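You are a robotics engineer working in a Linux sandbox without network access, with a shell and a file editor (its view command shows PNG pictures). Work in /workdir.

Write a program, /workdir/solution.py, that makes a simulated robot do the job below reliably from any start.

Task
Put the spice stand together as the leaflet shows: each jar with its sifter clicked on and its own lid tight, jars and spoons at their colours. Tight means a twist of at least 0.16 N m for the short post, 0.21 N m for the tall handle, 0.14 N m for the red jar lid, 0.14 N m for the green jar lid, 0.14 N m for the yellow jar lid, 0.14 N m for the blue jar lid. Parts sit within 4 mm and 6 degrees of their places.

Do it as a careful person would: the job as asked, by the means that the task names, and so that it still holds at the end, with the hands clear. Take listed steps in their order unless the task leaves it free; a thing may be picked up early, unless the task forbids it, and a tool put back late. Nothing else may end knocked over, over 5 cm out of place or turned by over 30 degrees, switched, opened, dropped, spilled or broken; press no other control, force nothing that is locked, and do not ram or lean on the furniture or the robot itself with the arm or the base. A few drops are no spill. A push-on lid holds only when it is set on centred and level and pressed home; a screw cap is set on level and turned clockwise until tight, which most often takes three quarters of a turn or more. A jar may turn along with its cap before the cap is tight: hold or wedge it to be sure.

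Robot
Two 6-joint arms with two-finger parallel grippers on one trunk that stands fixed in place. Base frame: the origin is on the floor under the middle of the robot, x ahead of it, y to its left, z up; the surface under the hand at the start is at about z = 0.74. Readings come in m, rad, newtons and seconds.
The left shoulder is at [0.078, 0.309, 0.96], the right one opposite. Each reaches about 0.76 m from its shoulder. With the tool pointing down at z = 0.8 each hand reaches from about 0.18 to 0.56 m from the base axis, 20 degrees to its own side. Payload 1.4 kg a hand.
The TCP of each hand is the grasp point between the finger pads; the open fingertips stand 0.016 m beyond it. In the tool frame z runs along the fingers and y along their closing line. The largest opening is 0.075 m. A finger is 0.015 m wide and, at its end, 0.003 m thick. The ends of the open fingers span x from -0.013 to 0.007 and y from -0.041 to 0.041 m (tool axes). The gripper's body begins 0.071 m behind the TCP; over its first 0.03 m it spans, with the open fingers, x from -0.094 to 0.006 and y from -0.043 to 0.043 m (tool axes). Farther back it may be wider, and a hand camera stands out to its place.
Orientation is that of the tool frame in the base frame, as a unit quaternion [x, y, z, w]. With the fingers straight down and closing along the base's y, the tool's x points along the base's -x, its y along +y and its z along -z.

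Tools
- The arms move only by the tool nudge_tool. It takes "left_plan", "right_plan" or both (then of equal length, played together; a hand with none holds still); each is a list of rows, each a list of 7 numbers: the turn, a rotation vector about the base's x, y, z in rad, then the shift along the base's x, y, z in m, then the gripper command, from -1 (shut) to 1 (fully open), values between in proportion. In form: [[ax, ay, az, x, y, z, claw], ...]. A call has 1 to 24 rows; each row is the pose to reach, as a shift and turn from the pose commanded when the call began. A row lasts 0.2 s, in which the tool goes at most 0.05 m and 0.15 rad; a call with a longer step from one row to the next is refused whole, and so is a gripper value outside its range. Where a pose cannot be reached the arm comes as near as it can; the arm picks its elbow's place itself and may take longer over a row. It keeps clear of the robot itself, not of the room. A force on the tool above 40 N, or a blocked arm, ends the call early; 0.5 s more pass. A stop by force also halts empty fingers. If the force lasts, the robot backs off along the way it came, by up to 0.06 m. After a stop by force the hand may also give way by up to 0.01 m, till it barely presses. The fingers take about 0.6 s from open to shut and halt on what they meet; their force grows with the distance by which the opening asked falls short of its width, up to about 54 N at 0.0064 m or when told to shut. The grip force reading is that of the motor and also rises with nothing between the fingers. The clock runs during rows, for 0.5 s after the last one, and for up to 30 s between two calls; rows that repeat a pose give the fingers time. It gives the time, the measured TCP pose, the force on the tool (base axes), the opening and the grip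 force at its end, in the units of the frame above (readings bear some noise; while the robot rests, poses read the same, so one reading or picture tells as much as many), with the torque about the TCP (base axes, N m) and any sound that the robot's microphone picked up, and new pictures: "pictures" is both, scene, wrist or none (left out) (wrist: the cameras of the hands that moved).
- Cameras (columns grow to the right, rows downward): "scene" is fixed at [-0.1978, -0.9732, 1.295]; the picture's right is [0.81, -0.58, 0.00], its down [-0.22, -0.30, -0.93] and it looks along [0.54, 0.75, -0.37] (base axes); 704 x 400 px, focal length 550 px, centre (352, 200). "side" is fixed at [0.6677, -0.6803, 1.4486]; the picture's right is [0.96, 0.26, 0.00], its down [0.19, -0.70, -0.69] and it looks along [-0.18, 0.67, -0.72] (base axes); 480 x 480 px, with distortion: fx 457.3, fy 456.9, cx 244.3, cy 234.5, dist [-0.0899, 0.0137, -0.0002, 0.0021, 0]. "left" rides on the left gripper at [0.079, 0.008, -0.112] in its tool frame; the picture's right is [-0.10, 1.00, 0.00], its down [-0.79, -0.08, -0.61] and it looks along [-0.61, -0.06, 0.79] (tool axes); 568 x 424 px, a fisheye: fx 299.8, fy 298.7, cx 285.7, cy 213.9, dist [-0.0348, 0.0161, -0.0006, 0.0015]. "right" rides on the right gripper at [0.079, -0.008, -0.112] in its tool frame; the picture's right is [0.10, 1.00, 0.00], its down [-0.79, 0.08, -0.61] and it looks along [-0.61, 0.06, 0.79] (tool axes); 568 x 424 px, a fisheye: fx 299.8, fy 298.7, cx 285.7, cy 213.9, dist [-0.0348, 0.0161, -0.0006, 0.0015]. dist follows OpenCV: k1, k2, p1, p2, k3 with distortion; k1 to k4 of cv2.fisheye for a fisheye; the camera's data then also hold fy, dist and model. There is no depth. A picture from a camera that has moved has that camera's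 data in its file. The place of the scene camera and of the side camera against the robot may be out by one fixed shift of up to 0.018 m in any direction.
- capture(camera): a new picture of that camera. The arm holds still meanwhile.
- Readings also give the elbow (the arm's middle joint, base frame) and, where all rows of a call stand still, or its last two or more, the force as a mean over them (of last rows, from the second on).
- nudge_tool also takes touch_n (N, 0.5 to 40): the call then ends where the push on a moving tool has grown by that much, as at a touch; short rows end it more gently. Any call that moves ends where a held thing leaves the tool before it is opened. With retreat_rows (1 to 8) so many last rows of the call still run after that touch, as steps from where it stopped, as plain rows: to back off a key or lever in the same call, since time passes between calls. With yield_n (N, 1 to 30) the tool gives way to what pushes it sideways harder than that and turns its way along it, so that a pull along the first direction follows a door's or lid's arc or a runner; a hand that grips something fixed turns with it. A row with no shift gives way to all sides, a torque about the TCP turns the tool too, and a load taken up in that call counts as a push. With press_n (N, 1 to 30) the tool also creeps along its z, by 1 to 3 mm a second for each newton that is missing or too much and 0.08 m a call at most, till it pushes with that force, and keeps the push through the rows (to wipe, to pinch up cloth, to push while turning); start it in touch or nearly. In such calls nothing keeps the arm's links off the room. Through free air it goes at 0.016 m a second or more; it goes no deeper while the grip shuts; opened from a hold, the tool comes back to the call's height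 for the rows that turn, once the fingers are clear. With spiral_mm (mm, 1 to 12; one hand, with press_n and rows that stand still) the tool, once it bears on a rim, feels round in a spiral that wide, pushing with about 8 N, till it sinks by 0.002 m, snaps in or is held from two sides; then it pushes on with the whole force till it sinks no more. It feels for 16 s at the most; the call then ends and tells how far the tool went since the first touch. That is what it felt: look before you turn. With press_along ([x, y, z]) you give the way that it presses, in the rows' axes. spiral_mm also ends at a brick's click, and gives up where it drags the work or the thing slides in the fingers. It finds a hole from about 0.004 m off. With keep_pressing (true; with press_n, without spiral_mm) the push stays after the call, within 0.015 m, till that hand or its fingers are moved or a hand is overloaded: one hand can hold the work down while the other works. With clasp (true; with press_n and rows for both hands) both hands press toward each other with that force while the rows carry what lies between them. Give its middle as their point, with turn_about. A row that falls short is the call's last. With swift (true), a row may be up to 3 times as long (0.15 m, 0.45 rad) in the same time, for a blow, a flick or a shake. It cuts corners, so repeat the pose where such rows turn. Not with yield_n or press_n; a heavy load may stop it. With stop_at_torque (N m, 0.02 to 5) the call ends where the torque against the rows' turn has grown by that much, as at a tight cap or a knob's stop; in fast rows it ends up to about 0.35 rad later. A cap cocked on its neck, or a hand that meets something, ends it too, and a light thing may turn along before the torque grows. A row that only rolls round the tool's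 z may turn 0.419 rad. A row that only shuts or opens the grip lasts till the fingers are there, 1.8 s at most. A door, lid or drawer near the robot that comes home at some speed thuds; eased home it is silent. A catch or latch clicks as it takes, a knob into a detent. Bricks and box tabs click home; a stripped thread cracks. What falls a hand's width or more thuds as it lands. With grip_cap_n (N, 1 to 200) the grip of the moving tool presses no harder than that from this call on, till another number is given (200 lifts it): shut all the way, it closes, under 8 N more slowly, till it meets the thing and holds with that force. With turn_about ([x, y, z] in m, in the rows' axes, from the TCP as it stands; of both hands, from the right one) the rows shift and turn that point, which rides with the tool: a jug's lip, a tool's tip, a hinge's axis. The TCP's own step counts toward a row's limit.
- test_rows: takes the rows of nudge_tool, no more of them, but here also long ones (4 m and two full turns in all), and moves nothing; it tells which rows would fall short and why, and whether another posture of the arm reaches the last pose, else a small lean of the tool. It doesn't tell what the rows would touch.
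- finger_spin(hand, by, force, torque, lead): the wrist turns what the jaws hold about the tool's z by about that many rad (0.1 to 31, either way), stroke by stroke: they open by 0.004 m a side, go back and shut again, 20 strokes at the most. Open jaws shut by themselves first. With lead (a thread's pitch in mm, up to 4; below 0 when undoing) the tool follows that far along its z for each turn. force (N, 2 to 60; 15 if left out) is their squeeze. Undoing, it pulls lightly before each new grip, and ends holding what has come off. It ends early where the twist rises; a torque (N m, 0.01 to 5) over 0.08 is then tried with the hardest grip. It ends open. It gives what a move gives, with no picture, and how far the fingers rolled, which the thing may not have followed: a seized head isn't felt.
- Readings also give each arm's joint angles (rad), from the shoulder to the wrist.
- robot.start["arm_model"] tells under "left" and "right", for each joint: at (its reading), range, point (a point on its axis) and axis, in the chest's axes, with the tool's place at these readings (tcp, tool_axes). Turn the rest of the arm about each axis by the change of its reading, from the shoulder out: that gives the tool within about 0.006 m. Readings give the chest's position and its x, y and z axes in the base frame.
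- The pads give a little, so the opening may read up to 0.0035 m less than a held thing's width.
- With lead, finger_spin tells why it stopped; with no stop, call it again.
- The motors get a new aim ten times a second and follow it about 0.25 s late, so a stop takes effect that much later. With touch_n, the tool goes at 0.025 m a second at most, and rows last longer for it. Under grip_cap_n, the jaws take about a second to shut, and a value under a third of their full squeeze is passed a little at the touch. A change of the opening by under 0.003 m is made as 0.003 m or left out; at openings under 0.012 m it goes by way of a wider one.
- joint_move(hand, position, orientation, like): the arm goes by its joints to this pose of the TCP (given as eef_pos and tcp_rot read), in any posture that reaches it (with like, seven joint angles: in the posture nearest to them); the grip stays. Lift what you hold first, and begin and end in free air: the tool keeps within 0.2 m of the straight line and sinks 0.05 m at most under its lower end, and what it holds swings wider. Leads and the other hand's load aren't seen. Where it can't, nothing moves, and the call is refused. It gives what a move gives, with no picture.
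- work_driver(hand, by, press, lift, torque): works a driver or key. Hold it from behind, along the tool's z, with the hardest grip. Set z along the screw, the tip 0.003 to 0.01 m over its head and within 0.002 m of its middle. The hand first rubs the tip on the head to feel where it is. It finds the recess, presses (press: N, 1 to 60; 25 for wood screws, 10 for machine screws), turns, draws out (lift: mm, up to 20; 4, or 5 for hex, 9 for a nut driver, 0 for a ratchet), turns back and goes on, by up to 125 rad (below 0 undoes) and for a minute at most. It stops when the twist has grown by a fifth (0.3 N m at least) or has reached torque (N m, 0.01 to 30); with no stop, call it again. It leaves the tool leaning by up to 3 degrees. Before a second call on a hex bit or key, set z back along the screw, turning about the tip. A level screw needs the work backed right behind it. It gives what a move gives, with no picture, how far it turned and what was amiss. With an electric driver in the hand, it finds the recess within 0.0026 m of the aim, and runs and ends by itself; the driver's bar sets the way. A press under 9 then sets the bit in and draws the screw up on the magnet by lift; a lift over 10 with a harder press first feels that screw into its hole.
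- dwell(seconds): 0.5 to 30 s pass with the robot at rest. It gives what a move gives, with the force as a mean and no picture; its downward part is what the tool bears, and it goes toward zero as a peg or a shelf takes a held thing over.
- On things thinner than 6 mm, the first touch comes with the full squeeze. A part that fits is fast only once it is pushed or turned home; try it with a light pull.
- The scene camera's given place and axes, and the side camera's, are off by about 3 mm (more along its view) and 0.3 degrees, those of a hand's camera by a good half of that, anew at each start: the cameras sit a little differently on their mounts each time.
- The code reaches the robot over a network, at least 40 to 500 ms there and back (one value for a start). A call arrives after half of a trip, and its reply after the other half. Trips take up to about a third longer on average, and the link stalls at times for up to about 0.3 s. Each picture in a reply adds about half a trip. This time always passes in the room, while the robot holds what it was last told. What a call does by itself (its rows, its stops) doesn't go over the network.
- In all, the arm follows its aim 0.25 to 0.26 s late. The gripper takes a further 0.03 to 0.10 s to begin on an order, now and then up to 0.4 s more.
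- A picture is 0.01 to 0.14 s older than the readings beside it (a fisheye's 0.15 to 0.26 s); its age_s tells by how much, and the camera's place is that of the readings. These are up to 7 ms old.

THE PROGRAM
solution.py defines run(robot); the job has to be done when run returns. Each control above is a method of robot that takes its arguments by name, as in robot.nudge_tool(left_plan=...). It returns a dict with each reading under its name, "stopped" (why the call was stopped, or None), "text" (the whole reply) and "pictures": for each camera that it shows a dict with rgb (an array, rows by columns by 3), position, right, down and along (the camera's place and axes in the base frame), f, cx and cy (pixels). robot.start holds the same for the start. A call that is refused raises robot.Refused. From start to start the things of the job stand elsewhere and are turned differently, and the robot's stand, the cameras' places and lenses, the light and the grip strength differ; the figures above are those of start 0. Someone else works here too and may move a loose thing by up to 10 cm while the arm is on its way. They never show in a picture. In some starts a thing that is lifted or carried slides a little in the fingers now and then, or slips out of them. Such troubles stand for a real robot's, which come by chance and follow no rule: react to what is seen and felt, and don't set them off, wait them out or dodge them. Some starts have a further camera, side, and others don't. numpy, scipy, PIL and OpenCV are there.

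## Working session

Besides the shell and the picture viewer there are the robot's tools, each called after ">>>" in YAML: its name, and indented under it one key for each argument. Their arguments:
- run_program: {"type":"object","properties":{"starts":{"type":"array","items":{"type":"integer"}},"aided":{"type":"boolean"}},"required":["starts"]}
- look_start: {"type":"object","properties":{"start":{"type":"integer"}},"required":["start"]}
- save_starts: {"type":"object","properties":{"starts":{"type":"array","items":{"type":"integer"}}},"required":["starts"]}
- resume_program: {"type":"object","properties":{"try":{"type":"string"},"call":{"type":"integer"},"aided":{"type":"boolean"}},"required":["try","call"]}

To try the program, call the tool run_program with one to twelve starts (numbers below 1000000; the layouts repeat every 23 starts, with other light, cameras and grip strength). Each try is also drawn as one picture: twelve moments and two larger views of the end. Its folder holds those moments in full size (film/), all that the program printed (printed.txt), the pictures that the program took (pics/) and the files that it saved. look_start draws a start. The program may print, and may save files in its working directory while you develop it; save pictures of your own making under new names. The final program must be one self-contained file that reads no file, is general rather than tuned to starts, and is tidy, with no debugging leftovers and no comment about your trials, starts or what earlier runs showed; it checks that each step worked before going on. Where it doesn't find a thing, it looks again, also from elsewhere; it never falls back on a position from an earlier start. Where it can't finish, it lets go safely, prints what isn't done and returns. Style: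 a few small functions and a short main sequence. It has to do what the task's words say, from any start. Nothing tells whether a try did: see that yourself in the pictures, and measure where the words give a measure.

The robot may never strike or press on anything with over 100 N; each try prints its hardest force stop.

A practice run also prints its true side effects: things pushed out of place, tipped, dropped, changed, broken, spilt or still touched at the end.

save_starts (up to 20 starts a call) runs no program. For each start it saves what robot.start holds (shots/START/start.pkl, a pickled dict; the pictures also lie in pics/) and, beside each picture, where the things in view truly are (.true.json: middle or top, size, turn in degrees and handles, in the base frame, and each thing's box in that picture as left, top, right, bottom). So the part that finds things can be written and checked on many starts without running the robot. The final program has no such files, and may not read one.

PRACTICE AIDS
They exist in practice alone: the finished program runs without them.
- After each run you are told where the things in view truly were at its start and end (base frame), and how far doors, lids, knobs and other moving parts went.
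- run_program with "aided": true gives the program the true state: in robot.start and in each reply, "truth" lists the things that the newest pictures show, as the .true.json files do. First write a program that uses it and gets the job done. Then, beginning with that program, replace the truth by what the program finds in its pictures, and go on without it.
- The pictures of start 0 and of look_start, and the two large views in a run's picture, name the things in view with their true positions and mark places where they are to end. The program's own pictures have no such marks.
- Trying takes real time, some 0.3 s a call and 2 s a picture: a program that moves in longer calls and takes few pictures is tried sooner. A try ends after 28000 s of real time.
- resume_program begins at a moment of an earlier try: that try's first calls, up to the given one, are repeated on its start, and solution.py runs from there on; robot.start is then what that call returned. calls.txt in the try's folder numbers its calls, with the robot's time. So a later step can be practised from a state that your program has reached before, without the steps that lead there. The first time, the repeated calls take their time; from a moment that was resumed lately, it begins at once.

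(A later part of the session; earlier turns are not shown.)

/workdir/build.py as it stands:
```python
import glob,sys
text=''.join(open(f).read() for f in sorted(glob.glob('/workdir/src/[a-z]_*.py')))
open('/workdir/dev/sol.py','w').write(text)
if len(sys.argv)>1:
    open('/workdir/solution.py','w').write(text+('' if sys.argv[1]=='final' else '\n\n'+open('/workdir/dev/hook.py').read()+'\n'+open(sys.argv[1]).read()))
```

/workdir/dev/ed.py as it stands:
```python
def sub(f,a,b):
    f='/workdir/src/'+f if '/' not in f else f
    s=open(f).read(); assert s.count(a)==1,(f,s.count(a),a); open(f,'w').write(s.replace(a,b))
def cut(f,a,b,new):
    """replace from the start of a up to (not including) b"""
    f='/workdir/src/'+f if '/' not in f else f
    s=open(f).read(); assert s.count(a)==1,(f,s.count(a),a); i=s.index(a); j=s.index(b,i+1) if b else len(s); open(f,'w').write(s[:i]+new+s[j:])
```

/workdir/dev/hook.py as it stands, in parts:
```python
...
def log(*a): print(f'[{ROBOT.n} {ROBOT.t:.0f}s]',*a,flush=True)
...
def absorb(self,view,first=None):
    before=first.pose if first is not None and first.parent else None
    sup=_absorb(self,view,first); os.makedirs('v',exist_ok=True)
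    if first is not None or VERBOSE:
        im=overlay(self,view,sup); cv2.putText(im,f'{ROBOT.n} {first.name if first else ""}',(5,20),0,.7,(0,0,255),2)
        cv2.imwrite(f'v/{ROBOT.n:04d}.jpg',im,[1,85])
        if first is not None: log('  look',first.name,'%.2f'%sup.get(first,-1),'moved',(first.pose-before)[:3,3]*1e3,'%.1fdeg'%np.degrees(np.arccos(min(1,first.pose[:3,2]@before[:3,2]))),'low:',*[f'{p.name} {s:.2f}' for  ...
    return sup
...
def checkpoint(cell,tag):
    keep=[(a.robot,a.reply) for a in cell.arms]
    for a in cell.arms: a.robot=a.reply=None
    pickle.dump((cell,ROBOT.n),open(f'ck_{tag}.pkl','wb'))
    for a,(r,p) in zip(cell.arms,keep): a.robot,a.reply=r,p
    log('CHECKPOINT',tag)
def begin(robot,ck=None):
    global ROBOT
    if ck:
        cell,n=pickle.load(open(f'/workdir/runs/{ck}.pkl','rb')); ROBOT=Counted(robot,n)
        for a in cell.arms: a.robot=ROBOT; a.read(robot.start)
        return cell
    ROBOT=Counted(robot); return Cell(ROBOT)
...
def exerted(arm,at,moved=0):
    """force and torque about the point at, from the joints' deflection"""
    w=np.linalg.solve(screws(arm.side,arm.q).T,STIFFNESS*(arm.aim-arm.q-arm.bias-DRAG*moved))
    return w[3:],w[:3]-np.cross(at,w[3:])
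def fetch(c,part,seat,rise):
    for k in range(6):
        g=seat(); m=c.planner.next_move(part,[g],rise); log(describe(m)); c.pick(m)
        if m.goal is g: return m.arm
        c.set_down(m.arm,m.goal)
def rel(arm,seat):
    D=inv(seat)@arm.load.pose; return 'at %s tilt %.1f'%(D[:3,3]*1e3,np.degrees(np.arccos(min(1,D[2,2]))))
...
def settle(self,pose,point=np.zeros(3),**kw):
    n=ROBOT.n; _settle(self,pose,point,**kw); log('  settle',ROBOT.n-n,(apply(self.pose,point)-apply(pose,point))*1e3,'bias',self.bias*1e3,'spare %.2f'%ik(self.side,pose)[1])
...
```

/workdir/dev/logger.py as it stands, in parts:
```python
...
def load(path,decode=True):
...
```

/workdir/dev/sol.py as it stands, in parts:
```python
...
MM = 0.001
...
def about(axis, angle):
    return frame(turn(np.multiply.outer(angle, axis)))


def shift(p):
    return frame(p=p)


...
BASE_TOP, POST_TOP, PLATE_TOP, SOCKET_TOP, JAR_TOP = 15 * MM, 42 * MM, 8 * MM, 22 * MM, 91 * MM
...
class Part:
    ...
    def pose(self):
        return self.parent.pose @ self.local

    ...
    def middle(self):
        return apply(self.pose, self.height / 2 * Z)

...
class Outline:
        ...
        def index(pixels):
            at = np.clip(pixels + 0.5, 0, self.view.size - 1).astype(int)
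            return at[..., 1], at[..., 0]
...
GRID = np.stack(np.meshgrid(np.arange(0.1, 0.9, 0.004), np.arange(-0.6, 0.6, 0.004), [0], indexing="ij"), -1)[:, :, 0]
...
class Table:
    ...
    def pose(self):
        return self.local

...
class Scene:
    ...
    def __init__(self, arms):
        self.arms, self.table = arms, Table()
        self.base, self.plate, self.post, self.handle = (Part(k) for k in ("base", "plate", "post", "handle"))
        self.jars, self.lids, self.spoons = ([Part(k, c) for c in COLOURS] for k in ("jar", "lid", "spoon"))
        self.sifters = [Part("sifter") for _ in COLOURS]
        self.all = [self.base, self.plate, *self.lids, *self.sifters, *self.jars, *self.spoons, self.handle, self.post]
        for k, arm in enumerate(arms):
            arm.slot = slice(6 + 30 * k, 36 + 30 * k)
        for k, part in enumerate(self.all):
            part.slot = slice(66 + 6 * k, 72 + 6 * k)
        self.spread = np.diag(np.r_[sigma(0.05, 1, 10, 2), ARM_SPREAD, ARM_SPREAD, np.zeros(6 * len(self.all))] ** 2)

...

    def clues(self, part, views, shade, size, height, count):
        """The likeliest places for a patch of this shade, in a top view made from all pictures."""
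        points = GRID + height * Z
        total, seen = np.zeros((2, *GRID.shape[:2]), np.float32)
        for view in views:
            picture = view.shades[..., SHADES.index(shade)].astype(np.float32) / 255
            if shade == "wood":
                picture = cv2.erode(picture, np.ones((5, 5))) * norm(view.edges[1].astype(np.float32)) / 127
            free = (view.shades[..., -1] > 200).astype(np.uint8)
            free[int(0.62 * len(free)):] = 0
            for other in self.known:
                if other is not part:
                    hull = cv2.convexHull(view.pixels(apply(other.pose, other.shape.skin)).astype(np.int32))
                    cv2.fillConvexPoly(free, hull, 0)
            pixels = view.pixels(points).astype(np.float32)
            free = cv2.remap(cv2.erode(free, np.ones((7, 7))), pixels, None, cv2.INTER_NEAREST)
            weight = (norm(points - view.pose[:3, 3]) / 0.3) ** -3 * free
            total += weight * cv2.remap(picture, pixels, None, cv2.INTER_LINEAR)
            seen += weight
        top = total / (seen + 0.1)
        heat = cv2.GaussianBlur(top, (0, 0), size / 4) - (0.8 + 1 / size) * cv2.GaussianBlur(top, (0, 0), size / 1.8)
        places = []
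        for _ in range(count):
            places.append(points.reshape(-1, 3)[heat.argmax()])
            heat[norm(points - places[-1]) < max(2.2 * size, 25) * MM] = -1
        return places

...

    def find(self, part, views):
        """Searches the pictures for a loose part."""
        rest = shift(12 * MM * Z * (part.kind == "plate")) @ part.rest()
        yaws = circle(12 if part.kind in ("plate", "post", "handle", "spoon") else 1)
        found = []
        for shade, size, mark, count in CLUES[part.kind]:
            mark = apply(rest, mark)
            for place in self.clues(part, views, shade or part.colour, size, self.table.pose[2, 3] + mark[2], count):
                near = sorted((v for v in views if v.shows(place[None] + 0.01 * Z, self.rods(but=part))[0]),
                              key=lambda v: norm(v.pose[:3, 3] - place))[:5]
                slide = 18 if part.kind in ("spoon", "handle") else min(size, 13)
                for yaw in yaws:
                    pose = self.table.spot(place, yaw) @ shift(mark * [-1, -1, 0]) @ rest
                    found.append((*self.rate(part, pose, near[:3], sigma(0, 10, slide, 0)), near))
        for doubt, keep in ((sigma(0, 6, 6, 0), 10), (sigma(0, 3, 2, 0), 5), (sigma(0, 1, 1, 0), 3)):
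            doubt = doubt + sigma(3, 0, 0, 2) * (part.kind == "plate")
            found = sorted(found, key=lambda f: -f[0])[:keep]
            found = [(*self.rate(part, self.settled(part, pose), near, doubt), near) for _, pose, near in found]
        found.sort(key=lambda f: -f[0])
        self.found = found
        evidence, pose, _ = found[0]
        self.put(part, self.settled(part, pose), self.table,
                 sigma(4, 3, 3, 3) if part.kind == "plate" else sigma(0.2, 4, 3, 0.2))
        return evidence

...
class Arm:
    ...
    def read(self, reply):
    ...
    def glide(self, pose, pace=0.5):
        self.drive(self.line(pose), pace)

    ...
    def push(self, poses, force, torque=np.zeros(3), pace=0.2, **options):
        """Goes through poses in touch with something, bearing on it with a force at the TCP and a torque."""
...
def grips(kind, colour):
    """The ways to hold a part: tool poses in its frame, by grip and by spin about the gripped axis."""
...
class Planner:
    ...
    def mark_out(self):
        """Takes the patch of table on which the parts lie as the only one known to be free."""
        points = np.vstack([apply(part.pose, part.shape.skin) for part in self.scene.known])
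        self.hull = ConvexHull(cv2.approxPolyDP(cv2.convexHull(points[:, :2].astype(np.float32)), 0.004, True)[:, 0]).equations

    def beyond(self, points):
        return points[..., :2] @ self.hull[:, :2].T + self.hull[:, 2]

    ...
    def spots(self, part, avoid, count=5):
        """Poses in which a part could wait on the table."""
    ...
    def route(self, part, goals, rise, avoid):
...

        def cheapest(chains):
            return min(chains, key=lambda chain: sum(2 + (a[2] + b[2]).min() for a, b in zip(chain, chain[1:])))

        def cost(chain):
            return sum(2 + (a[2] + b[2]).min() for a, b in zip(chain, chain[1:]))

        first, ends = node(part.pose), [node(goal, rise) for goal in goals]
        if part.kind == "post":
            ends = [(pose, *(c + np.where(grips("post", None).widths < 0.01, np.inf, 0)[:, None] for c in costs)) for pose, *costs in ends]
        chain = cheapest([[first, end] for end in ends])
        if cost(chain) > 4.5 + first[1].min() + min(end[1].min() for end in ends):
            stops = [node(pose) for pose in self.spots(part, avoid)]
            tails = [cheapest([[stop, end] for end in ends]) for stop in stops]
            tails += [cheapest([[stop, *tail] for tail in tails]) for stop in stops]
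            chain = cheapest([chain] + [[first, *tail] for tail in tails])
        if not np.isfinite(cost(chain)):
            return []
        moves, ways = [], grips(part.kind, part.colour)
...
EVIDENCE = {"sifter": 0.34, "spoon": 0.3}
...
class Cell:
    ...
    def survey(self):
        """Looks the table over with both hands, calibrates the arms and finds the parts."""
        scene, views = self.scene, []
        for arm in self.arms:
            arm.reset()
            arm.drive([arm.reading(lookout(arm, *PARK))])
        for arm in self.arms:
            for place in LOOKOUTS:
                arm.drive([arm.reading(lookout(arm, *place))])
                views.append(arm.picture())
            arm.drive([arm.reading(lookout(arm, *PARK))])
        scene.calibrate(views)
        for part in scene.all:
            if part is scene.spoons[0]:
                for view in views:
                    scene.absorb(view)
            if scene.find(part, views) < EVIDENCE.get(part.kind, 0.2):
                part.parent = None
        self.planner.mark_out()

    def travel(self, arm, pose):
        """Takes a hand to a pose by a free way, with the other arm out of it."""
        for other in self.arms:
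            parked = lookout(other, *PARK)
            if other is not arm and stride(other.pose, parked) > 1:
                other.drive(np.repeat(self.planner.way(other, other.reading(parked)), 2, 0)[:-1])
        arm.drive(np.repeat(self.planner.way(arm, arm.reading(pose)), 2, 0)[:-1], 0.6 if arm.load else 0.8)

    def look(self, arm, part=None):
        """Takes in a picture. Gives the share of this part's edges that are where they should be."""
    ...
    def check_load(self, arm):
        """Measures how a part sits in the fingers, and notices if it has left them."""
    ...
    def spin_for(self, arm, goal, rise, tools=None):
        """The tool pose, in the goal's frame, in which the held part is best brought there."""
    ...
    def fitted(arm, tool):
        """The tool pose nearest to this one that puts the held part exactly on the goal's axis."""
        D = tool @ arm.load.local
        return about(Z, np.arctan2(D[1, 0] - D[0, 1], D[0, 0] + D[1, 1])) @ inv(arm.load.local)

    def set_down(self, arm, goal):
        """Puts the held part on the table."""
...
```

View /workdir/start0/pics/000_scene.png

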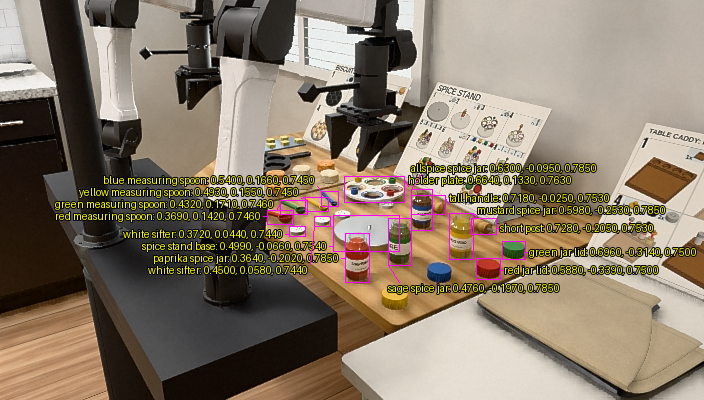

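View /workdir/pics/map.png

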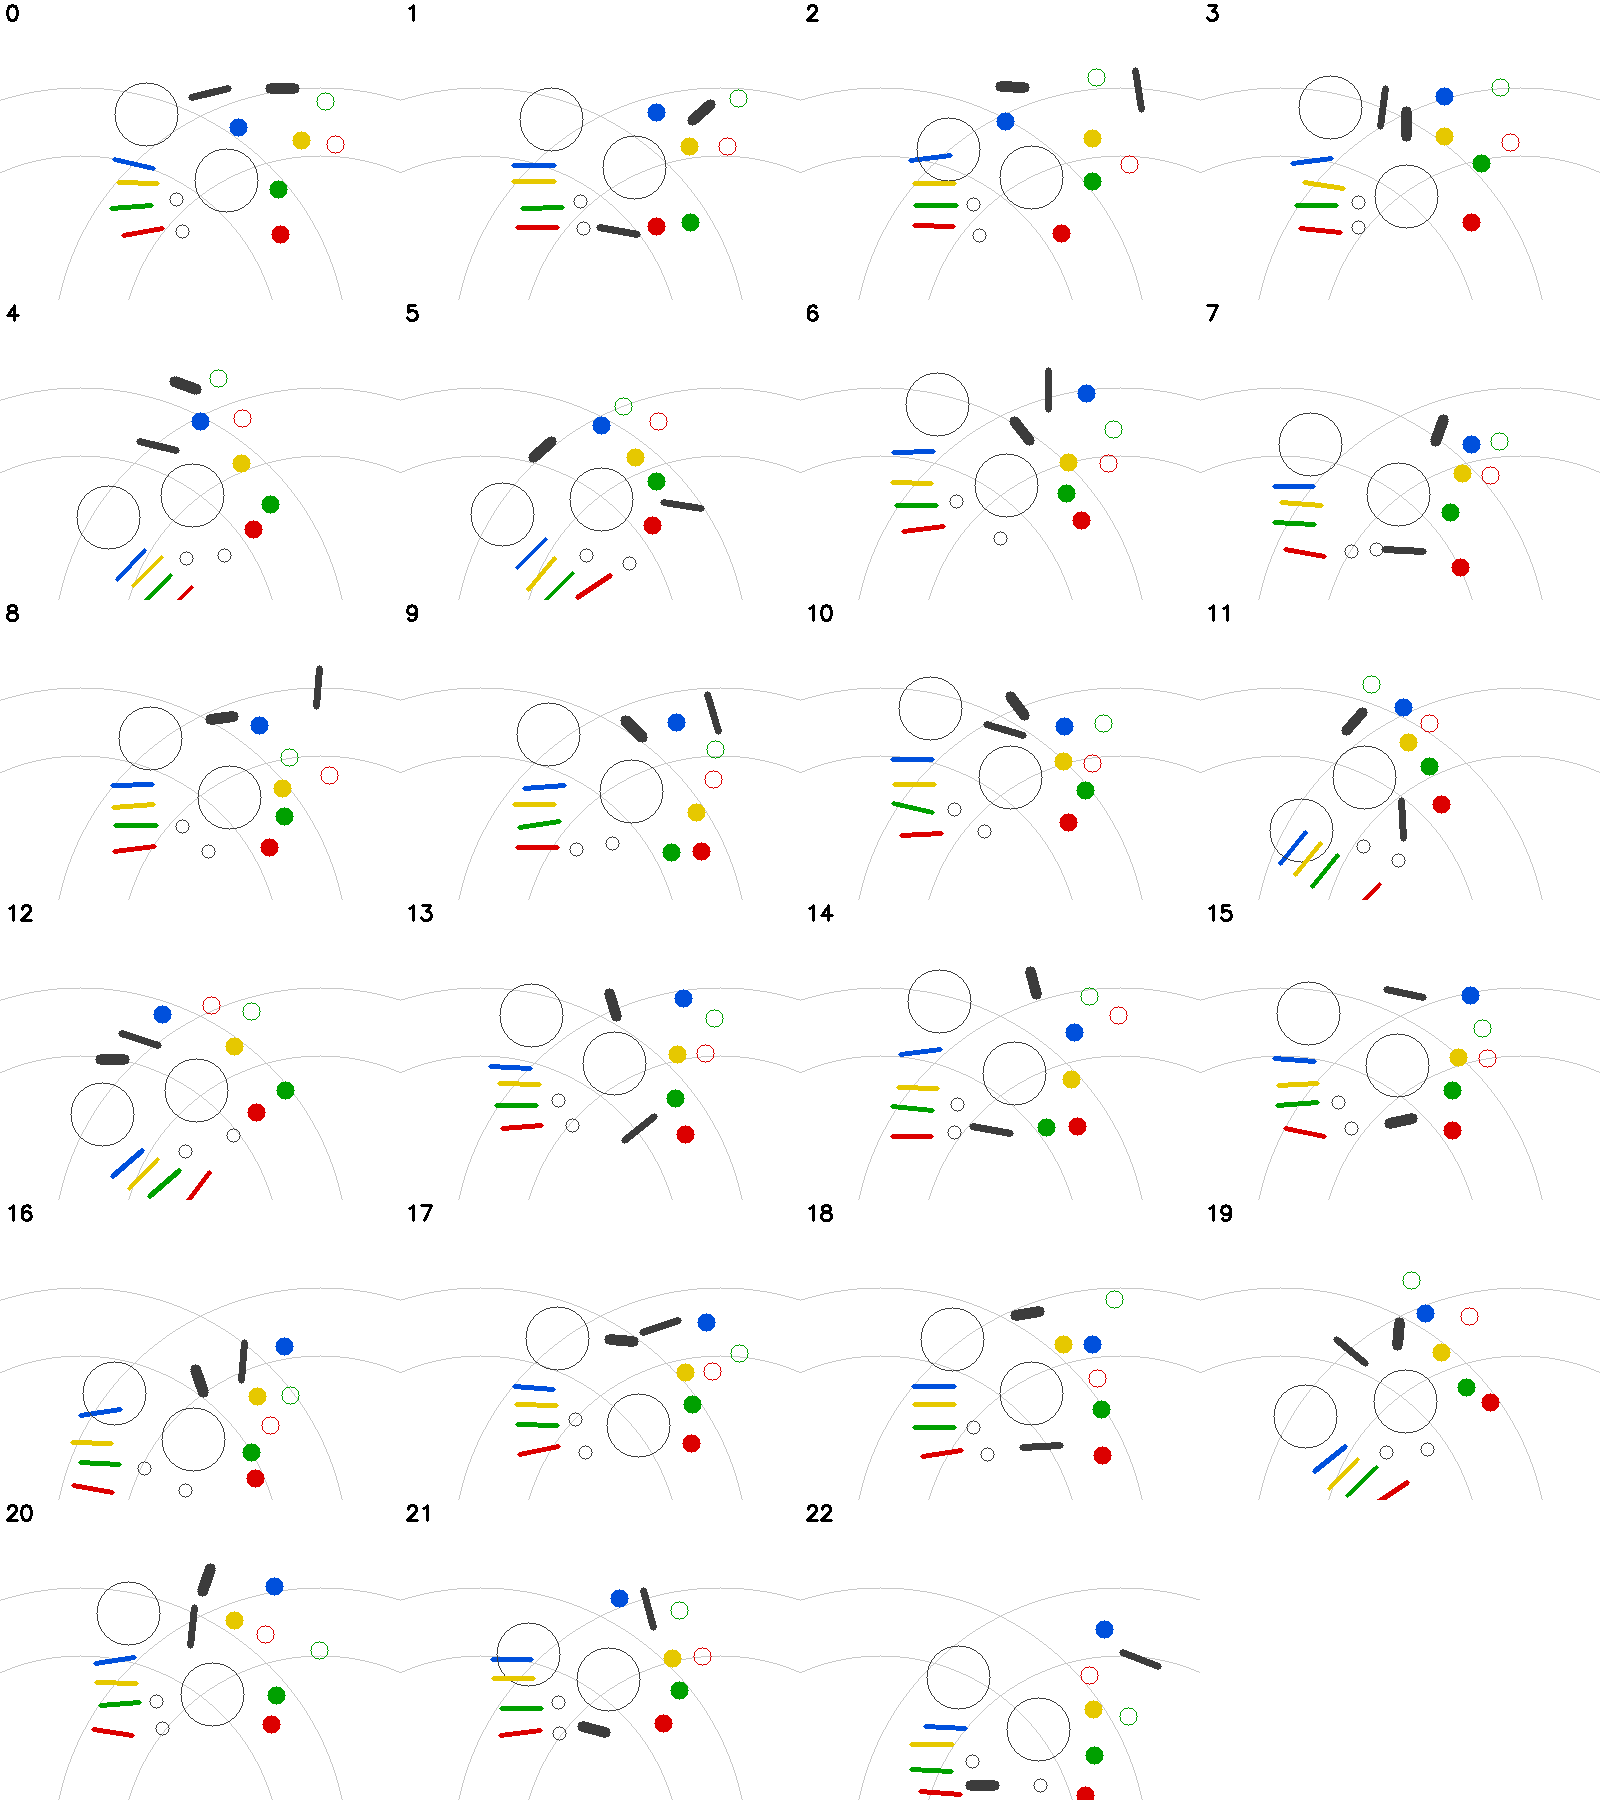

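```bash
cd /workdir && cat solution.py && cat dev/t_find.py dev/t_cache.py dev/t_plan.py tools_truth.py dev/sheet.py dev/logger.py && ls runs runs/014_start0 runs/012_start0
```

```text
import sys; sys.path.insert(0,'/workdir/dev')
from hook import *
import hook
def run(robot):
    c=begin(robot,'012_start0/ck_base'); sc=c.scene; sc.base.done=True; sc.sifters[3].parent=None
    seat=lambda:sc.base.pose@shift(BASE_TOP*Z)
    arm=fetch(c,sc.post,seat,.03)
    ups=[p for p in c.planner.spots(sc.post,[(sc.base.middle,.1)]) if p[2,2]>.7]
    for g in ups:
        try: c.set_down(arm,g); break
        except Trouble as e: log(e)
    arm=fetch(c,sc.post,seat,.03)
    tool=c.spin_for(arm,seat(),.03)
    T=lambda h,a=0:seat()@shift(h*MM*Z)@about(Z,a)@c.fitted(arm,tool)
    c.travel(arm,T(35)); c.check_load(arm); arm.glide(T(20)); c.look(arm,sc.post); arm.settle(T(15),arm.load.local[:3,3]); log(rel(arm,seat()))
    checkpoint(c,'over'); pickle.dump(tool,open('tool.pkl','wb'))
    for h,F in ((12,0),(9,1),(6,2),(3,3),(0,3)):
        arm.push([T(h)],-F*Z); log(h,rel(arm,seat()),*exerted(arm,seat()[:3,3]))
    c.look(arm,sc.post); log(rel(arm,seat()),arm.q)
import sys,time; sys.path[:0]=['/workdir/dev','/workdir']
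from sol import *
from logger import load
from tools_truth import things
cv2.setNumThreads(1)
NAME={'spice stand base':'base','holder plate':'plate','paprika spice jar':'red jar','sage spice jar':'green jar','mustard spice jar':'yellow jar','allspice spice jar':'blue jar','short post':'post','tall handle':'handle','white sifter':'sifter'}
def short(n): return NAME.get(n,n.replace('measuring ','').replace('jar lid','lid'))
def views_of(path):
    arms=[Arm(None,h) for h in ('left','right')]; sc=Scene(arms); V=[]
    for n,k,r in load(path):
        if 'left_eef_pos' in r:
            for a in arms: a.read(r)
        if n!='start':
            for a in arms:
                if a.hand in (r.get('pictures') or {}): V.append(View(a,r['pictures'][a.hand]))
    return sc,V
def draw(sc,v,zoom=2,sup={}):
    im=cv2.resize(v.rgb[...,::-1],None,fx=zoom,fy=zoom,interpolation=cv2.INTER_CUBIC)
    for p in sc.known:
        o=Outline(v,p,p.pose,sc.rods(but=p))
        if not len(o): continue
        off,f=o.edges()
        for u,g in zip(o.pixels,f&(abs(off)<1.3)): cv2.circle(im,tuple(((u+.5)*zoom*8-4).astype(int).tolist()),8,(255,255,0) if g else (255,0,255),-1,shift=3)
        if p in sup: cv2.putText(im,'%.2f'%sup[p],tuple((o.pixels.mean(0)*zoom).astype(int).tolist()),0,.4,(0,0,0),1)
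    return im
def errs(sc,th):
    out={}
    for t in th:
        ps=[p for p in sc.known if p.name==short(t['name'])]
        if ps: p=min(ps,key=lambda p:norm(p.middle-t['centre'])); out[p]=(p.middle-t['centre'])*1000
    return out
if __name__=='__main__':
  for st in map(int,sys.argv[1:]):
    t0=time.time(); sc,V=views_of(f'/workdir/runs/009_start{st}/log.pkl'); sc.calibrate(V); t1=time.time(); ev={}
    def go(parts):
        for p in parts:
            e=sc.find(p,V); alt=[f[0] for f in sc.found if norm(f[1][:3,3]-p.pose[:3,3])>.02]; ev[p]=(e,max(alt+[0]))
        return [sc.absorb(v) for v in V]
    go(sc.all[:14]); t2=time.time(); S=go(sc.all[14:]); E=errs(sc,things(st))
    print(st,'t %.1f %.1f %.1f'%(t1-t0,t2-t1,time.time()-t2),' '.join('%s %.2f/%.2f s%.2f%s'%(p.name[0]+p.kind[:3],*ev[p],np.median([s[p] for s in S if p in s] or [0]),'' if p not in E else ' OFF%.0f'%norm(E[p]) if norm(E[p])>9 else '') for p in sc.all),'| err',np.median([norm(e) for e in E.values()]).round(1))
    cv2.imwrite(f'/workdir/pics/f{st}.png',np.vstack([np.hstack([draw(sc,V[i],1.7,S[i])[:400] for i in r]) for r in ((1,3),(4,5),(8,14))]))
from t_find import *
import pickle
for st in map(int,sys.argv[1:]):
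    sc,V=views_of(f'/workdir/runs/009_start{st}/log.pkl'); sc.calibrate(V)
    for parts in (sc.all[:14],sc.spoons):
        for p in parts:
            if sc.find(p,V)<(.34 if p.kind in('sifter','spoon') else .2): p.parent=None
        if len(parts)>4:
            for v in V: sc.absorb(v)
    E=errs(sc,things(st)); ps=[p for p in E if p.kind in('base','lid','jar','sifter')]; A=np.array([p.middle for p in ps]); B=A-np.array([E[p] for p in ps])/1000
    a,b=A[:,0]+1j*A[:,1],B[:,0]+1j*B[:,1]; k=np.polyfit(b,a,1)
    print(st,'mean',(A-B).mean(0).round(4)*1000,'scale %.4f rot %.2f'%(abs(k[0]),np.degrees(np.angle(k[0]))),'res mm %.1f'%(np.std(a-np.polyval(k,b))*1000),'table',(sc.table.pose[2,3]).round(4),*[np.degrees(a.error[:6]).round(1) for a in sc.arms])
    tr={t['name']:t for t in things(st)}; truth={}
    for n in ('short post','tall handle'):
        c=np.polyval(k,complex(*tr[n]['centre'][:2])); truth[n.split()[1]]=(np.array([c.real,c.imag]),tr[n]['yaw']+90*('handle' in n))
    for v in V: v.shades=v.edges=None
    pickle.dump((sc,V,truth),open(f'/tmp/sc{st}.pkl','wb'))
import sys,time; sys.path[:0]=['/workdir/dev','/workdir']
from sol import *
from tools_truth import things,start
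from t_find import short
class R:
    def __init__(s,st): s.start=st
def truth_scene(s,flip=(0,0)):
    """a scene from the truth; lids/sifters that the truth leaves out are taken from the cached finds if there are any"""
    S=start(s); arms=[Arm(R(S),h) for h in('left','right')]; sc=Scene(arms)
    th=things(s); base=[t for t in th if 'base' in t['name']][0]
    for t in th:
        n=short(t['name']); p=[p for p in sc.all if p.name==n and not p.parent][0]; yaw=np.radians(t['yaw']); c=np.array(t['centre'])
        if p.kind=='spoon':
            yaw+=np.pi/2
            if polar(1,yaw)@(c-base['centre'])<0: yaw+=np.pi
        if p.kind=='handle': yaw+=np.pi/2+np.pi*flip[1]
        if p.kind=='post': yaw+=np.pi*flip[0]
        sc.put(p,sc.table.spot(c,yaw)@shift(12*MM*Z*(p.kind=='plate'))@p.rest(),sc.table,sigma(0,0,0,0))
    pl=Planner(sc)
    # stand-ins for the two lids at the right
    d=polar(1,np.radians(base['yaw']+90)); side=np.array([d[1],-d[0],0])
    for p,off in ((sc.lids[1],(-.12,.25)),(sc.lids[2],(-.02,.26))):
        for k in range(20):
            c=base['centre']+d*off[0]+side*(off[1]+.005*k)
            if min(o.distance(np.array([[c[0],c[1],.75]]))[0] for o in sc.known)>.04: break
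        sc.put(p,sc.table.spot(c),sc.table,sigma(0,0,0,0))
    pl.mark_out(); return sc,pl
def describe(m):
    g=grips(m.part.kind,m.part.colour); T=m.part.pose@m.tool
    return '%s %s h%.0f tilt%.0f pitch%.0f incl%.0f -> %s %s'%(m.arm.hand[0],m.part.name,g.points[m.grip][2]*1e3,np.degrees(np.arccos(-m.tool[2,2]))*np.sign(m.tool[2,0]),np.degrees(np.arccos(-T[2,2])),np.degrees(np.arcsin(abs(T[2,1]))),'up' if m.goal[2,2]>.7 else 'lying',m.goal[:2,3].round(2))
def simulate(sc,pl,part,goals,rise):
    out=[]
    for k in range(8):
        m=pl.next_move(part,goals,rise)
        if m is None: out.append('STUCK'); return out
        out.append(describe(m)); sc.put(m.part,m.goal,sc.table,sigma(0,0,0,0))
        if m.part is part and any(m.goal is g for g in goals): part.done=True; return out
    return out+['LOOP']
if __name__=='__main__':
    for s in map(int,sys.argv[1:]):
        sc,pl=truth_scene(s); t0=time.time()
        print(s,*simulate(sc,pl,sc.post,[sc.base.pose@shift(BASE_TOP*Z)],.03),'%.1fs'%(time.time()-t0),sep=' | ')
import json,glob,pickle,numpy as np
def things(s):
    out=[]
    for f in sorted(glob.glob(f'/workdir/shots/{s}/pics/*.true.json')):
        for t in json.load(open(f))['things']:
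            if not any(o['name']==t['name'] and np.allclose(o['centre'],t['centre'],atol=0.003) for o in out): out.append(t)
    return sorted(out,key=lambda t:t['name'])
def start(s): return pickle.load(open(f'/workdir/shots/{s}/start.pkl','rb'))
import sys,glob,cv2,numpy as np
# sheet.py run first last [cols] [scale]
run,a,b=sys.argv[1],int(sys.argv[2]),int(sys.argv[3]); cols=int(sys.argv[4]) if len(sys.argv)>4 else 3; sc=float(sys.argv[5]) if len(sys.argv)>5 else .6
ims=[cv2.resize(cv2.imread(f),None,fx=sc,fy=sc,interpolation=cv2.INTER_AREA) for f in sorted(glob.glob(f'/workdir/runs/{run}/v/*.jpg')) if a<=int(f[-8:-4])<=b][:16]
ims+=[ims[0]*0]*(-len(ims)%cols)
cv2.imwrite('/workdir/pics/sheet.jpg',np.vstack([np.hstack(ims[i:i+cols]) for i in range(0,len(ims),cols)]))
import pickle, cv2, numpy as np
class Logged:
    """Wraps robot: every call and reply is appended to log.pkl."""
    def __init__(s, robot):
        s._r=robot; s.Refused=robot.Refused; s.start=robot.start; s._f=open('log.pkl','wb'); s._n=0; s._put('start',{},robot.start)
    def _put(s,name,kw,r):
        r=dict(r)
        if r.get('pictures'):
            r['pictures']={c:{**p,'rgb':cv2.imencode('.png',p['rgb'])[1]} for c,p in r['pictures'].items()}
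        pickle.dump((name,kw,r),s._f); s._f.flush()
    def note(s,tag,**kw): pickle.dump((tag,kw,{}),s._f); s._f.flush()
    def __getattr__(s,name):
        def call(**kw):
            r=getattr(s._r,name)(**kw); s._put(name,kw,r); s._n+=1; return r
        return call
def load(path,decode=True):
    out=[]
    with open(path,'rb') as f:
        while True:
            try: n,kw,r=pickle.load(f)
            except (EOFError,pickle.UnpicklingError): break
            if decode:
                for p in (r.get('pictures') or {}).values(): p['rgb']=cv2.imdecode(p['rgb'],1)
            out.append((n,kw,r))
    return out
runs:
003_start7
004_start0
005_start0
006_start0
006_start23
006_start46
007_start0
008_start0
009_start0
009_start11
009_start12
009_start14
009_start16
009_start2
009_start20
009_start21
009_start22
009_start3
009_start4
009_start5
010_start0
010_start23
011_start0
012_start0
013_start0
014_start0

runs/012_start0:
calls.txt
ck_base.pkl
ck_post.pkl
ck_survey.pkl
film
film.png
pics
printed.txt
solution.py
v

runs/014_start0:
calls.txt
film
film.png
pics
printed.txt
solution.py
v
```

```bash
cd /workdir && cat dev/ed.py && python3 - <<'E'
import sys; sys.path.insert(0,'dev')
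from ed import *
sub('d_scene','''    def clues(self, part, views, shade, size, height, count):''','''    def clues(self, part, views, area, shade, size, height, count):''')
sub('d_scene','''        places = []
''','''        heat[~area], places = -1, []
''')
sub('d_scene','''    def find(self, part, views):
        """Searches the pictures for a loose part."""''','''    def find(self, part, views, area):
        """Searches the pictures for a loose part within an area of the GRID."""''')
sub('d_scene','''            for place in self.clues(part, views, shade or part.colour, size, self.table.pose[2, 3] + mark[2], count):''','''            height = self.table.pose[2, 3] + mark[2]
            for place in self.clues(part, views, area, shade or part.colour, size, height, count):''')
sub('d_scene','''[self.base, self.plate, *self.lids, *self.sifters, *self.jars, *self.spoons, self.handle, self.post]''','''[self.base, self.plate, *self.lids, *self.jars, *self.spoons, *self.sifters, self.handle, self.post]''')
cut('g_hands','''        for part in scene.all:
            if part is scene.spoons[0]:''','''    def travel''','''        for parts in (scene.all[:10], scene.spoons, scene.all[14:]):
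            for part in parts:
                margin = {"sifter": 0.03, "post": 0.13, "handle": 0.13}.get(part.kind, 1)
                if scene.find(part, views, self.planner.beyond(GRID).max(-1) < margin) < EVIDENCE.get(part.kind, 0.2):
                    part.parent = None
            for view in views:
                scene.absorb(view)
            self.planner.mark_out()
        self.views = views

''')
sub('f_plan','''        if part.kind == "post":
            ends = [(pose, *(c + np.where(grips("post", None).widths < 0.01, np.inf, 0)[:, None] for c in costs)) for pose, *costs in ends]
''','''        if part.kind == "post":
            ends = [(pose, *(c + np.where(grips("post", None).widths < 0.01, np.inf, 0)[:, None] for c in costs)) for pose, *costs in ends]
''')
E
python3 build.py; cat > solution.py <<'E'
import sys; sys.path.insert(0,'/workdir/dev')
from hook import *
import hook
def run(robot):
    c=begin(robot); sc=c.scene; c.survey(); del c.views
    for p in sc.all: log(p.name,p.middle.round(3).tolist() if p.parent else None)
    checkpoint(c,'survey'); sc.base.done=True
    seat=lambda:sc.base.pose@shift(BASE_TOP*Z)
    arm=fetch(c,sc.post,seat,.03)
    ups=[p for p in c.planner.spots(sc.post,[(sc.base.middle,.1)]) if p[2,2]>.7]
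    for g in ups:
        try: c.set_down(arm,g); break
        except Trouble as e: log(e)
    checkpoint(c,'stood')
    arm=fetch(c,sc.post,seat,.03)
    tool=c.spin_for(arm,seat(),.03)
    T=lambda h,a=0:seat()@shift(h*MM*Z)@about(Z,a)@c.fitted(arm,tool)
    c.travel(arm,T(35)); c.check_load(arm); arm.glide(T(20)); c.look(arm,sc.post); arm.settle(T(15),arm.load.local[:3,3]); log(rel(arm,seat()))
    c.tool=tool; checkpoint(c,'over')
    for h,F in ((12,0),(9,1),(6,2),(3,3),(0,3)):
        arm.push([T(h)],-F*Z); log(h,rel(arm,seat()),*exerted(arm,seat()[:3,3]))
    c.look(arm,sc.post); log(rel(arm,seat()),arm.q)
E
```

```text
def sub(f,a,b):
    f='/workdir/src/'+f if '/' not in f else f
    s=open(f).read(); assert s.count(a)==1,(f,s.count(a),a); open(f,'w').write(s.replace(a,b))
def cut(f,a,b,new):
    """replace from the start of a up to (not including) b"""
    f='/workdir/src/'+f if '/' not in f else f
    s=open(f).read(); assert s.count(a)==1,(f,s.count(a),a); i=s.index(a); j=s.index(b,i+1) if b else len(s); open(f,'w').write(s[:i]+new+s[j:])Traceback (most recent call last):
  File "<stdin>", line 3, in <module>
  File "/workdir/dev/ed.py", line 3, in sub
    s=open(f).read(); assert s.count(a)==1,(f,s.count(a),a); open(f,'w').write(s.replace(a,b))
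      ~~~~^^^
FileNotFoundError: [Errno 2] No such file or directory: '/workdir/src/d_scene'
```

>>> run_program:
  starts: [22]

```text
start 22: the program crashed; ended at 79 s after 38 calls; force stops 0; side effects: none; picture: runs/015_start22/film.png
truly, at the start (base frame, m): spice stand base middle [0.375, -0.095, 0.754], turned -93.0 degrees; holder plate middle [0.507, 0.104, 0.763], turned -90.0 degrees; paprika spice jar middle [0.212, -0.213, 0.785], turned -95.0 degrees; red measuring spoon middle [0.217, 0.148, 0.746], turned 176.0 degrees; sage spice jar middle [0.311, -0.237, 0.785], turned 127.0 degrees; green measuring spoon middle [0.274, 0.172, 0.746], turned 176.0 degrees; mustard spice jar middle [0.427, -0.233, 0.785], turned -91.0 degrees; yellow measuring spoon middle [0.338, 0.17, 0.745], turned 180.0 degrees; allspice spice jar middle [0.627, -0.26, 0.785], turned 142.0 degrees; blue measuring spoon middle [0.381, 0.137, 0.745], turned 177.0 degrees; short post middle [0.236, 0.044, 0.753], turned -91.0 degrees; tall handle middle [0.551, -0.352, 0.753], turned -21.0 degrees; white sifter middle [0.236, -0.101, 0.744], turned -105.0 degrees; red jar lid middle [0.511, -0.224, 0.75], turned 113.0 degrees; white sifter middle [0.297, 0.07, 0.744], turned 21.0 degrees; green jar lid middle [0.408, -0.321, 0.75], turned 84.0 degrees
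truly, at the end (base frame, m): spice stand base middle [0.375, -0.095, 0.754], turned -93.0 degrees; holder plate middle [0.507, 0.104, 0.763], turned -90.0 degrees; paprika spice jar middle [0.212, -0.213, 0.785], turned -95.0 degrees; red measuring spoon middle [0.217, 0.148, 0.746], turned 176.0 degrees; sage spice jar middle [0.311, -0.237, 0.785], turned 127.0 degrees; green measuring spoon middle [0.274, 0.172, 0.746], turned 176.0 degrees; mustard spice jar middle [0.427, -0.233, 0.785], turned -91.0 degrees; yellow measuring spoon middle [0.338, 0.17, 0.745], turned 180.0 degrees; allspice spice jar middle [0.627, -0.26, 0.785], turned 142.0 degrees; blue measuring spoon middle [0.381, 0.137, 0.745], turned 177.0 degrees; short post middle [0.236, 0.044, 0.753], turned -91.0 degrees; tall handle middle [0.551, -0.352, 0.753], turned -21.0 degrees; white sifter middle [0.236, -0.101, 0.744], turned -105.0 degrees; red jar lid middle [0.511, -0.224, 0.75], turned 113.0 degrees; white sifter middle [0.297, 0.07, 0.744], turned 21.0 degrees; green jar lid middle [0.408, -0.321, 0.75], turned 84.0 degrees
Traceback (most recent call last):
  File "solution.py", line 5, in run
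    c=begin(robot); sc=c.scene; c.survey(); del c.views
                                                ^^^^^^^
AttributeError: 'Cell' object has no attribute 'views'
```

```bash
cd /workdir && cat > dev/ed.py <<'E'
import glob
def path(f): return f if '/' in f else glob.glob('/workdir/src/'+f+'*')[0]
def sub(f,a,b):
    f=path(f); s=open(f).read(); assert s.count(a)==1,(f,s.count(a),a); open(f,'w').write(s.replace(a,b))
def cut(f,a,b,new):
    """replace from the start of a up to (not including) b"""
    f=path(f); s=open(f).read(); assert s.count(a)==1,(f,s.count(a),a); i=s.index(a); j=s.index(b,i+1) if b else len(s); open(f,'w').write(s[:i]+new+s[j:])
E
python3 - <<'E' && python3 build.py && echo ok
import sys; sys.path.insert(0,'dev')
from ed import *
sub('d_','''    def clues(self, part, views, shade, size, height, count):''','''    def clues(self, part, views, area, shade, size, height, count):''')
sub('d_','''        places = []
''','''        heat[~area], places = -1, []
''')
sub('d_','''    def find(self, part, views):
        """Searches the pictures for a loose part."""''','''    def find(self, part, views, area):
        """Searches the pictures for a loose part within an area of the GRID."""''')
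sub('d_','''            for place in self.clues(part, views, shade or part.colour, size, self.table.pose[2, 3] + mark[2], count):''','''            height = self.table.pose[2, 3] + mark[2]
            for place in self.clues(part, views, area, shade or part.colour, size, height, count):''')
sub('d_','''[self.base, self.plate, *self.lids, *self.sifters, *self.jars, *self.spoons, self.handle, self.post]''','''[self.base, self.plate, *self.lids, *self.jars, *self.spoons, *self.sifters, self.handle, self.post]''')
cut('g_','''        for part in scene.all:
            if part is scene.spoons[0]:''','''    def travel''','''        for parts in (scene.all[:10], scene.spoons, scene.all[14:]):
            for part in parts:
                margin = {"sifter": 0.03, "post": 0.13, "handle": 0.13}.get(part.kind, 1)
                if scene.find(part, views, self.planner.beyond(GRID).max(-1) < margin) < EVIDENCE.get(part.kind, 0.2):
                    part.parent = None
            for view in views:
                scene.absorb(view)
            self.planner.mark_out()
        self.views = views

''')
E
```

```text
ok
```

>>> run_program:
  starts: [22]

```text
start 22: the program ran to its end; ended at 168 s after 80 calls; force stops 0; side effects: sc post is still touched; picture: runs/016_start22/film.png
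truly, at the start (base frame, m): spice stand base middle [0.375, -0.095, 0.754], turned -93.0 degrees; holder plate middle [0.507, 0.104, 0.763], turned -90.0 degrees; paprika spice jar middle [0.212, -0.213, 0.785], turned -95.0 degrees; red measuring spoon middle [0.217, 0.148, 0.746], turned 176.0 degrees; sage spice jar middle [0.311, -0.237, 0.785], turned 127.0 degrees; green measuring spoon middle [0.274, 0.172, 0.746], turned 176.0 degrees; mustard spice jar middle [0.427, -0.233, 0.785], turned -91.0 degrees; yellow measuring spoon middle [0.338, 0.17, 0.745], turned 180.0 degrees; allspice spice jar middle [0.627, -0.26, 0.785], turned 142.0 degrees; blue measuring spoon middle [0.381, 0.137, 0.745], turned 177.0 degrees; short post middle [0.236, 0.044, 0.753], turned -91.0 degrees; tall handle middle [0.551, -0.352, 0.753], turned -21.0 degrees; white sifter middle [0.236, -0.101, 0.744], turned -105.0 degrees; red jar lid middle [0.511, -0.224, 0.75], turned 113.0 degrees; white sifter middle [0.297, 0.07, 0.744], turned 21.0 degrees; green jar lid middle [0.408, -0.321, 0.75], turned 84.0 degrees
truly, at the end (base frame, m): spice stand base middle [0.375, -0.095, 0.754], turned -93.0 degrees; holder plate middle [0.507, 0.104, 0.763], turned -90.0 degrees; paprika spice jar middle [0.212, -0.213, 0.785], turned -95.0 degrees; red measuring spoon middle [0.217, 0.148, 0.746], turned 176.0 degrees; sage spice jar middle [0.311, -0.237, 0.785], turned 127.0 degrees; green measuring spoon middle [0.274, 0.172, 0.746], turned 176.0 degrees; mustard spice jar middle [0.427, -0.233, 0.785], turned -91.0 degrees; yellow measuring spoon middle [0.338, 0.17, 0.745], turned 180.0 degrees; allspice spice jar middle [0.627, -0.26, 0.785], turned 142.0 degrees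; blue measuring spoon middle [0.381, 0.137, 0.745], turned 177.0 degrees; short post middle [0.375, -0.095, 0.791], turned 166.0 degrees; tall handle middle [0.551, -0.352, 0.753], turned -21.0 degrees; white sifter middle [0.236, -0.101, 0.744], turned -105.0 degrees; red jar lid middle [0.511, -0.224, 0.75], turned 113.0 degrees; white sifter middle [0.297, 0.07, 0.744], turned 21.0 degrees; green jar lid middle [0.408, -0.321, 0.75], turned 84.0 degrees
.262, 0.786]
[38 78s] red jar [0.2, -0.214, 0.787]
[38 78s] green spoon [0.263, 0.171, 0.748]
[38 78s] yellow spoon [0.327, 0.169, 0.747]
[38 78s] blue spoon [0.371, 0.137, 0.745]
[38 78s] red spoon [0.206, 0.149, 0.75]
[38 78s] sifter [0.224, -0.102, 0.745]
[38 78s] sifter [0.348, 0.054, 0.745]
[38 78s] sifter [0.286, 0.069, 0.745]
[38 78s] sifter None
[38 78s] handle [0.541, -0.354, 0.754]
[38 78s] post [0.225, 0.045, 0.754]
[38 78s] CHECKPOINT survey
[38 78s] r post h32 tilt42 pitch48 incl0 -> up [0.36, -0.1]
[39 97s]   robot:  right hand out of reach, approached as far as the arm can: row 20 (row 20: the arm would meet the robot's body; short by 0.003 m and 0.017 rad)
[40 98s]   look post 0.42 moved [-0.4 -0.1  1.1] 0.0deg low: plate 0.11 sifter 0.44
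[42 101s]   look post 0.33 moved [-0.3  0.2  1.1] 0.0deg low: sifter 0.48
[43 103s]   settle 1 [-0.2 -0.9  0.2] bias [  4.6   5.1   3.5 -17.9  -2.6  -1.1] spare 0.55
[46 108s]   look post 0.58 moved [ 1.4  2.1 -1.1] 2.6deg low: plate 0.15
[46 108s] the post cannot be put there as it is held
[49 117s]   look post 0.75 moved [ 0.2  0.4 -0. ] 1.8deg low:
[55 126s]   look post 0.72 moved [ 0.7 -0.4 -0.1] 0.1deg low:
[55 126s] CHECKPOINT stood
[55 126s] r post h22 tilt-30 pitch30 incl0 -> up [0.36, -0.1]
[58 136s]   look post 0.57 moved [ 0.   0.3 -0.1] 0.0deg low:
[60 139s]   look post 0.51 moved [ 0.   0.2 -0.2] 0.0deg low:
[61 141s]   settle 1 [0.2 0.1 2.5] bias [  5.7 -11.2  24.2 -20.4   1.4  -6.3] spare 0.37
[64 146s]   look post 0.29 moved [-0.6 -0.2 -0.9] 0.2deg low:
[65 147s]   look post 0.22 moved [ 0.1 -0.2 -0.1] 0.0deg low:
[67 151s]   look post 0.45 moved [ 0.3 -0.4  0.1] 0.1deg low: plate 0.30
[68 153s]   look post 0.03 moved [ 0.  -0.1 -0. ] 0.0deg low: plate 0.25
[70 155s]   look post 0.11 moved [ 0.2 -0.7 -0.2] 0.1deg low: plate 0.43
[74 160s]   settle 4 [-0.  -0.6  0.7] bias [  8.9  -8.4  11.8 -21.3  -2.4  -6.2] spare 0.80
[74 160s] at [ 0.   0.6 15.7] tilt 0.2
[74 160s] CHECKPOINT over
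[75 162s] 12 at [ 0.1  0.5 13.2] tilt 0.4 [ 3.   3.3 -5.4] [-0.7  0.5 -0.2]
[76 163s] 9 at [ 0.4  0.3 12. ] tilt 0.2 [ 7.8  7.  -6.7] [-1.5  1.6 -0.3]
[77 164s] 6 at [ 1.1  0.6 11. ] tilt 0.0 [  3.2   2.7 -11.7] [-0.3 -0.1 -0.1]
[78 166s] 3 at [1.4 0.8 9.8] tilt 0.1 [  4.9   3.3 -14.7] [-0.4  0.2 -0. ]
[79 167s] 0 at [2.6 1.5 4. ] tilt 0.4 [  2.8   1.3 -12.7] [ 0.  -0.3  0. ]
[80 168s]   look post 0.09 moved [0.5 0.2 0.7] 0.1deg low: plate 0.31
[80 168s] at [2.1 1.3 4.8] tilt 0.3 [ 0.7  0.4  2.3 -0.   1.8  0.4]
```

```bash
cd /workdir && python3 dev/sheet.py 016_start22 40 80 4 0.55
```

```text
(no output)
```

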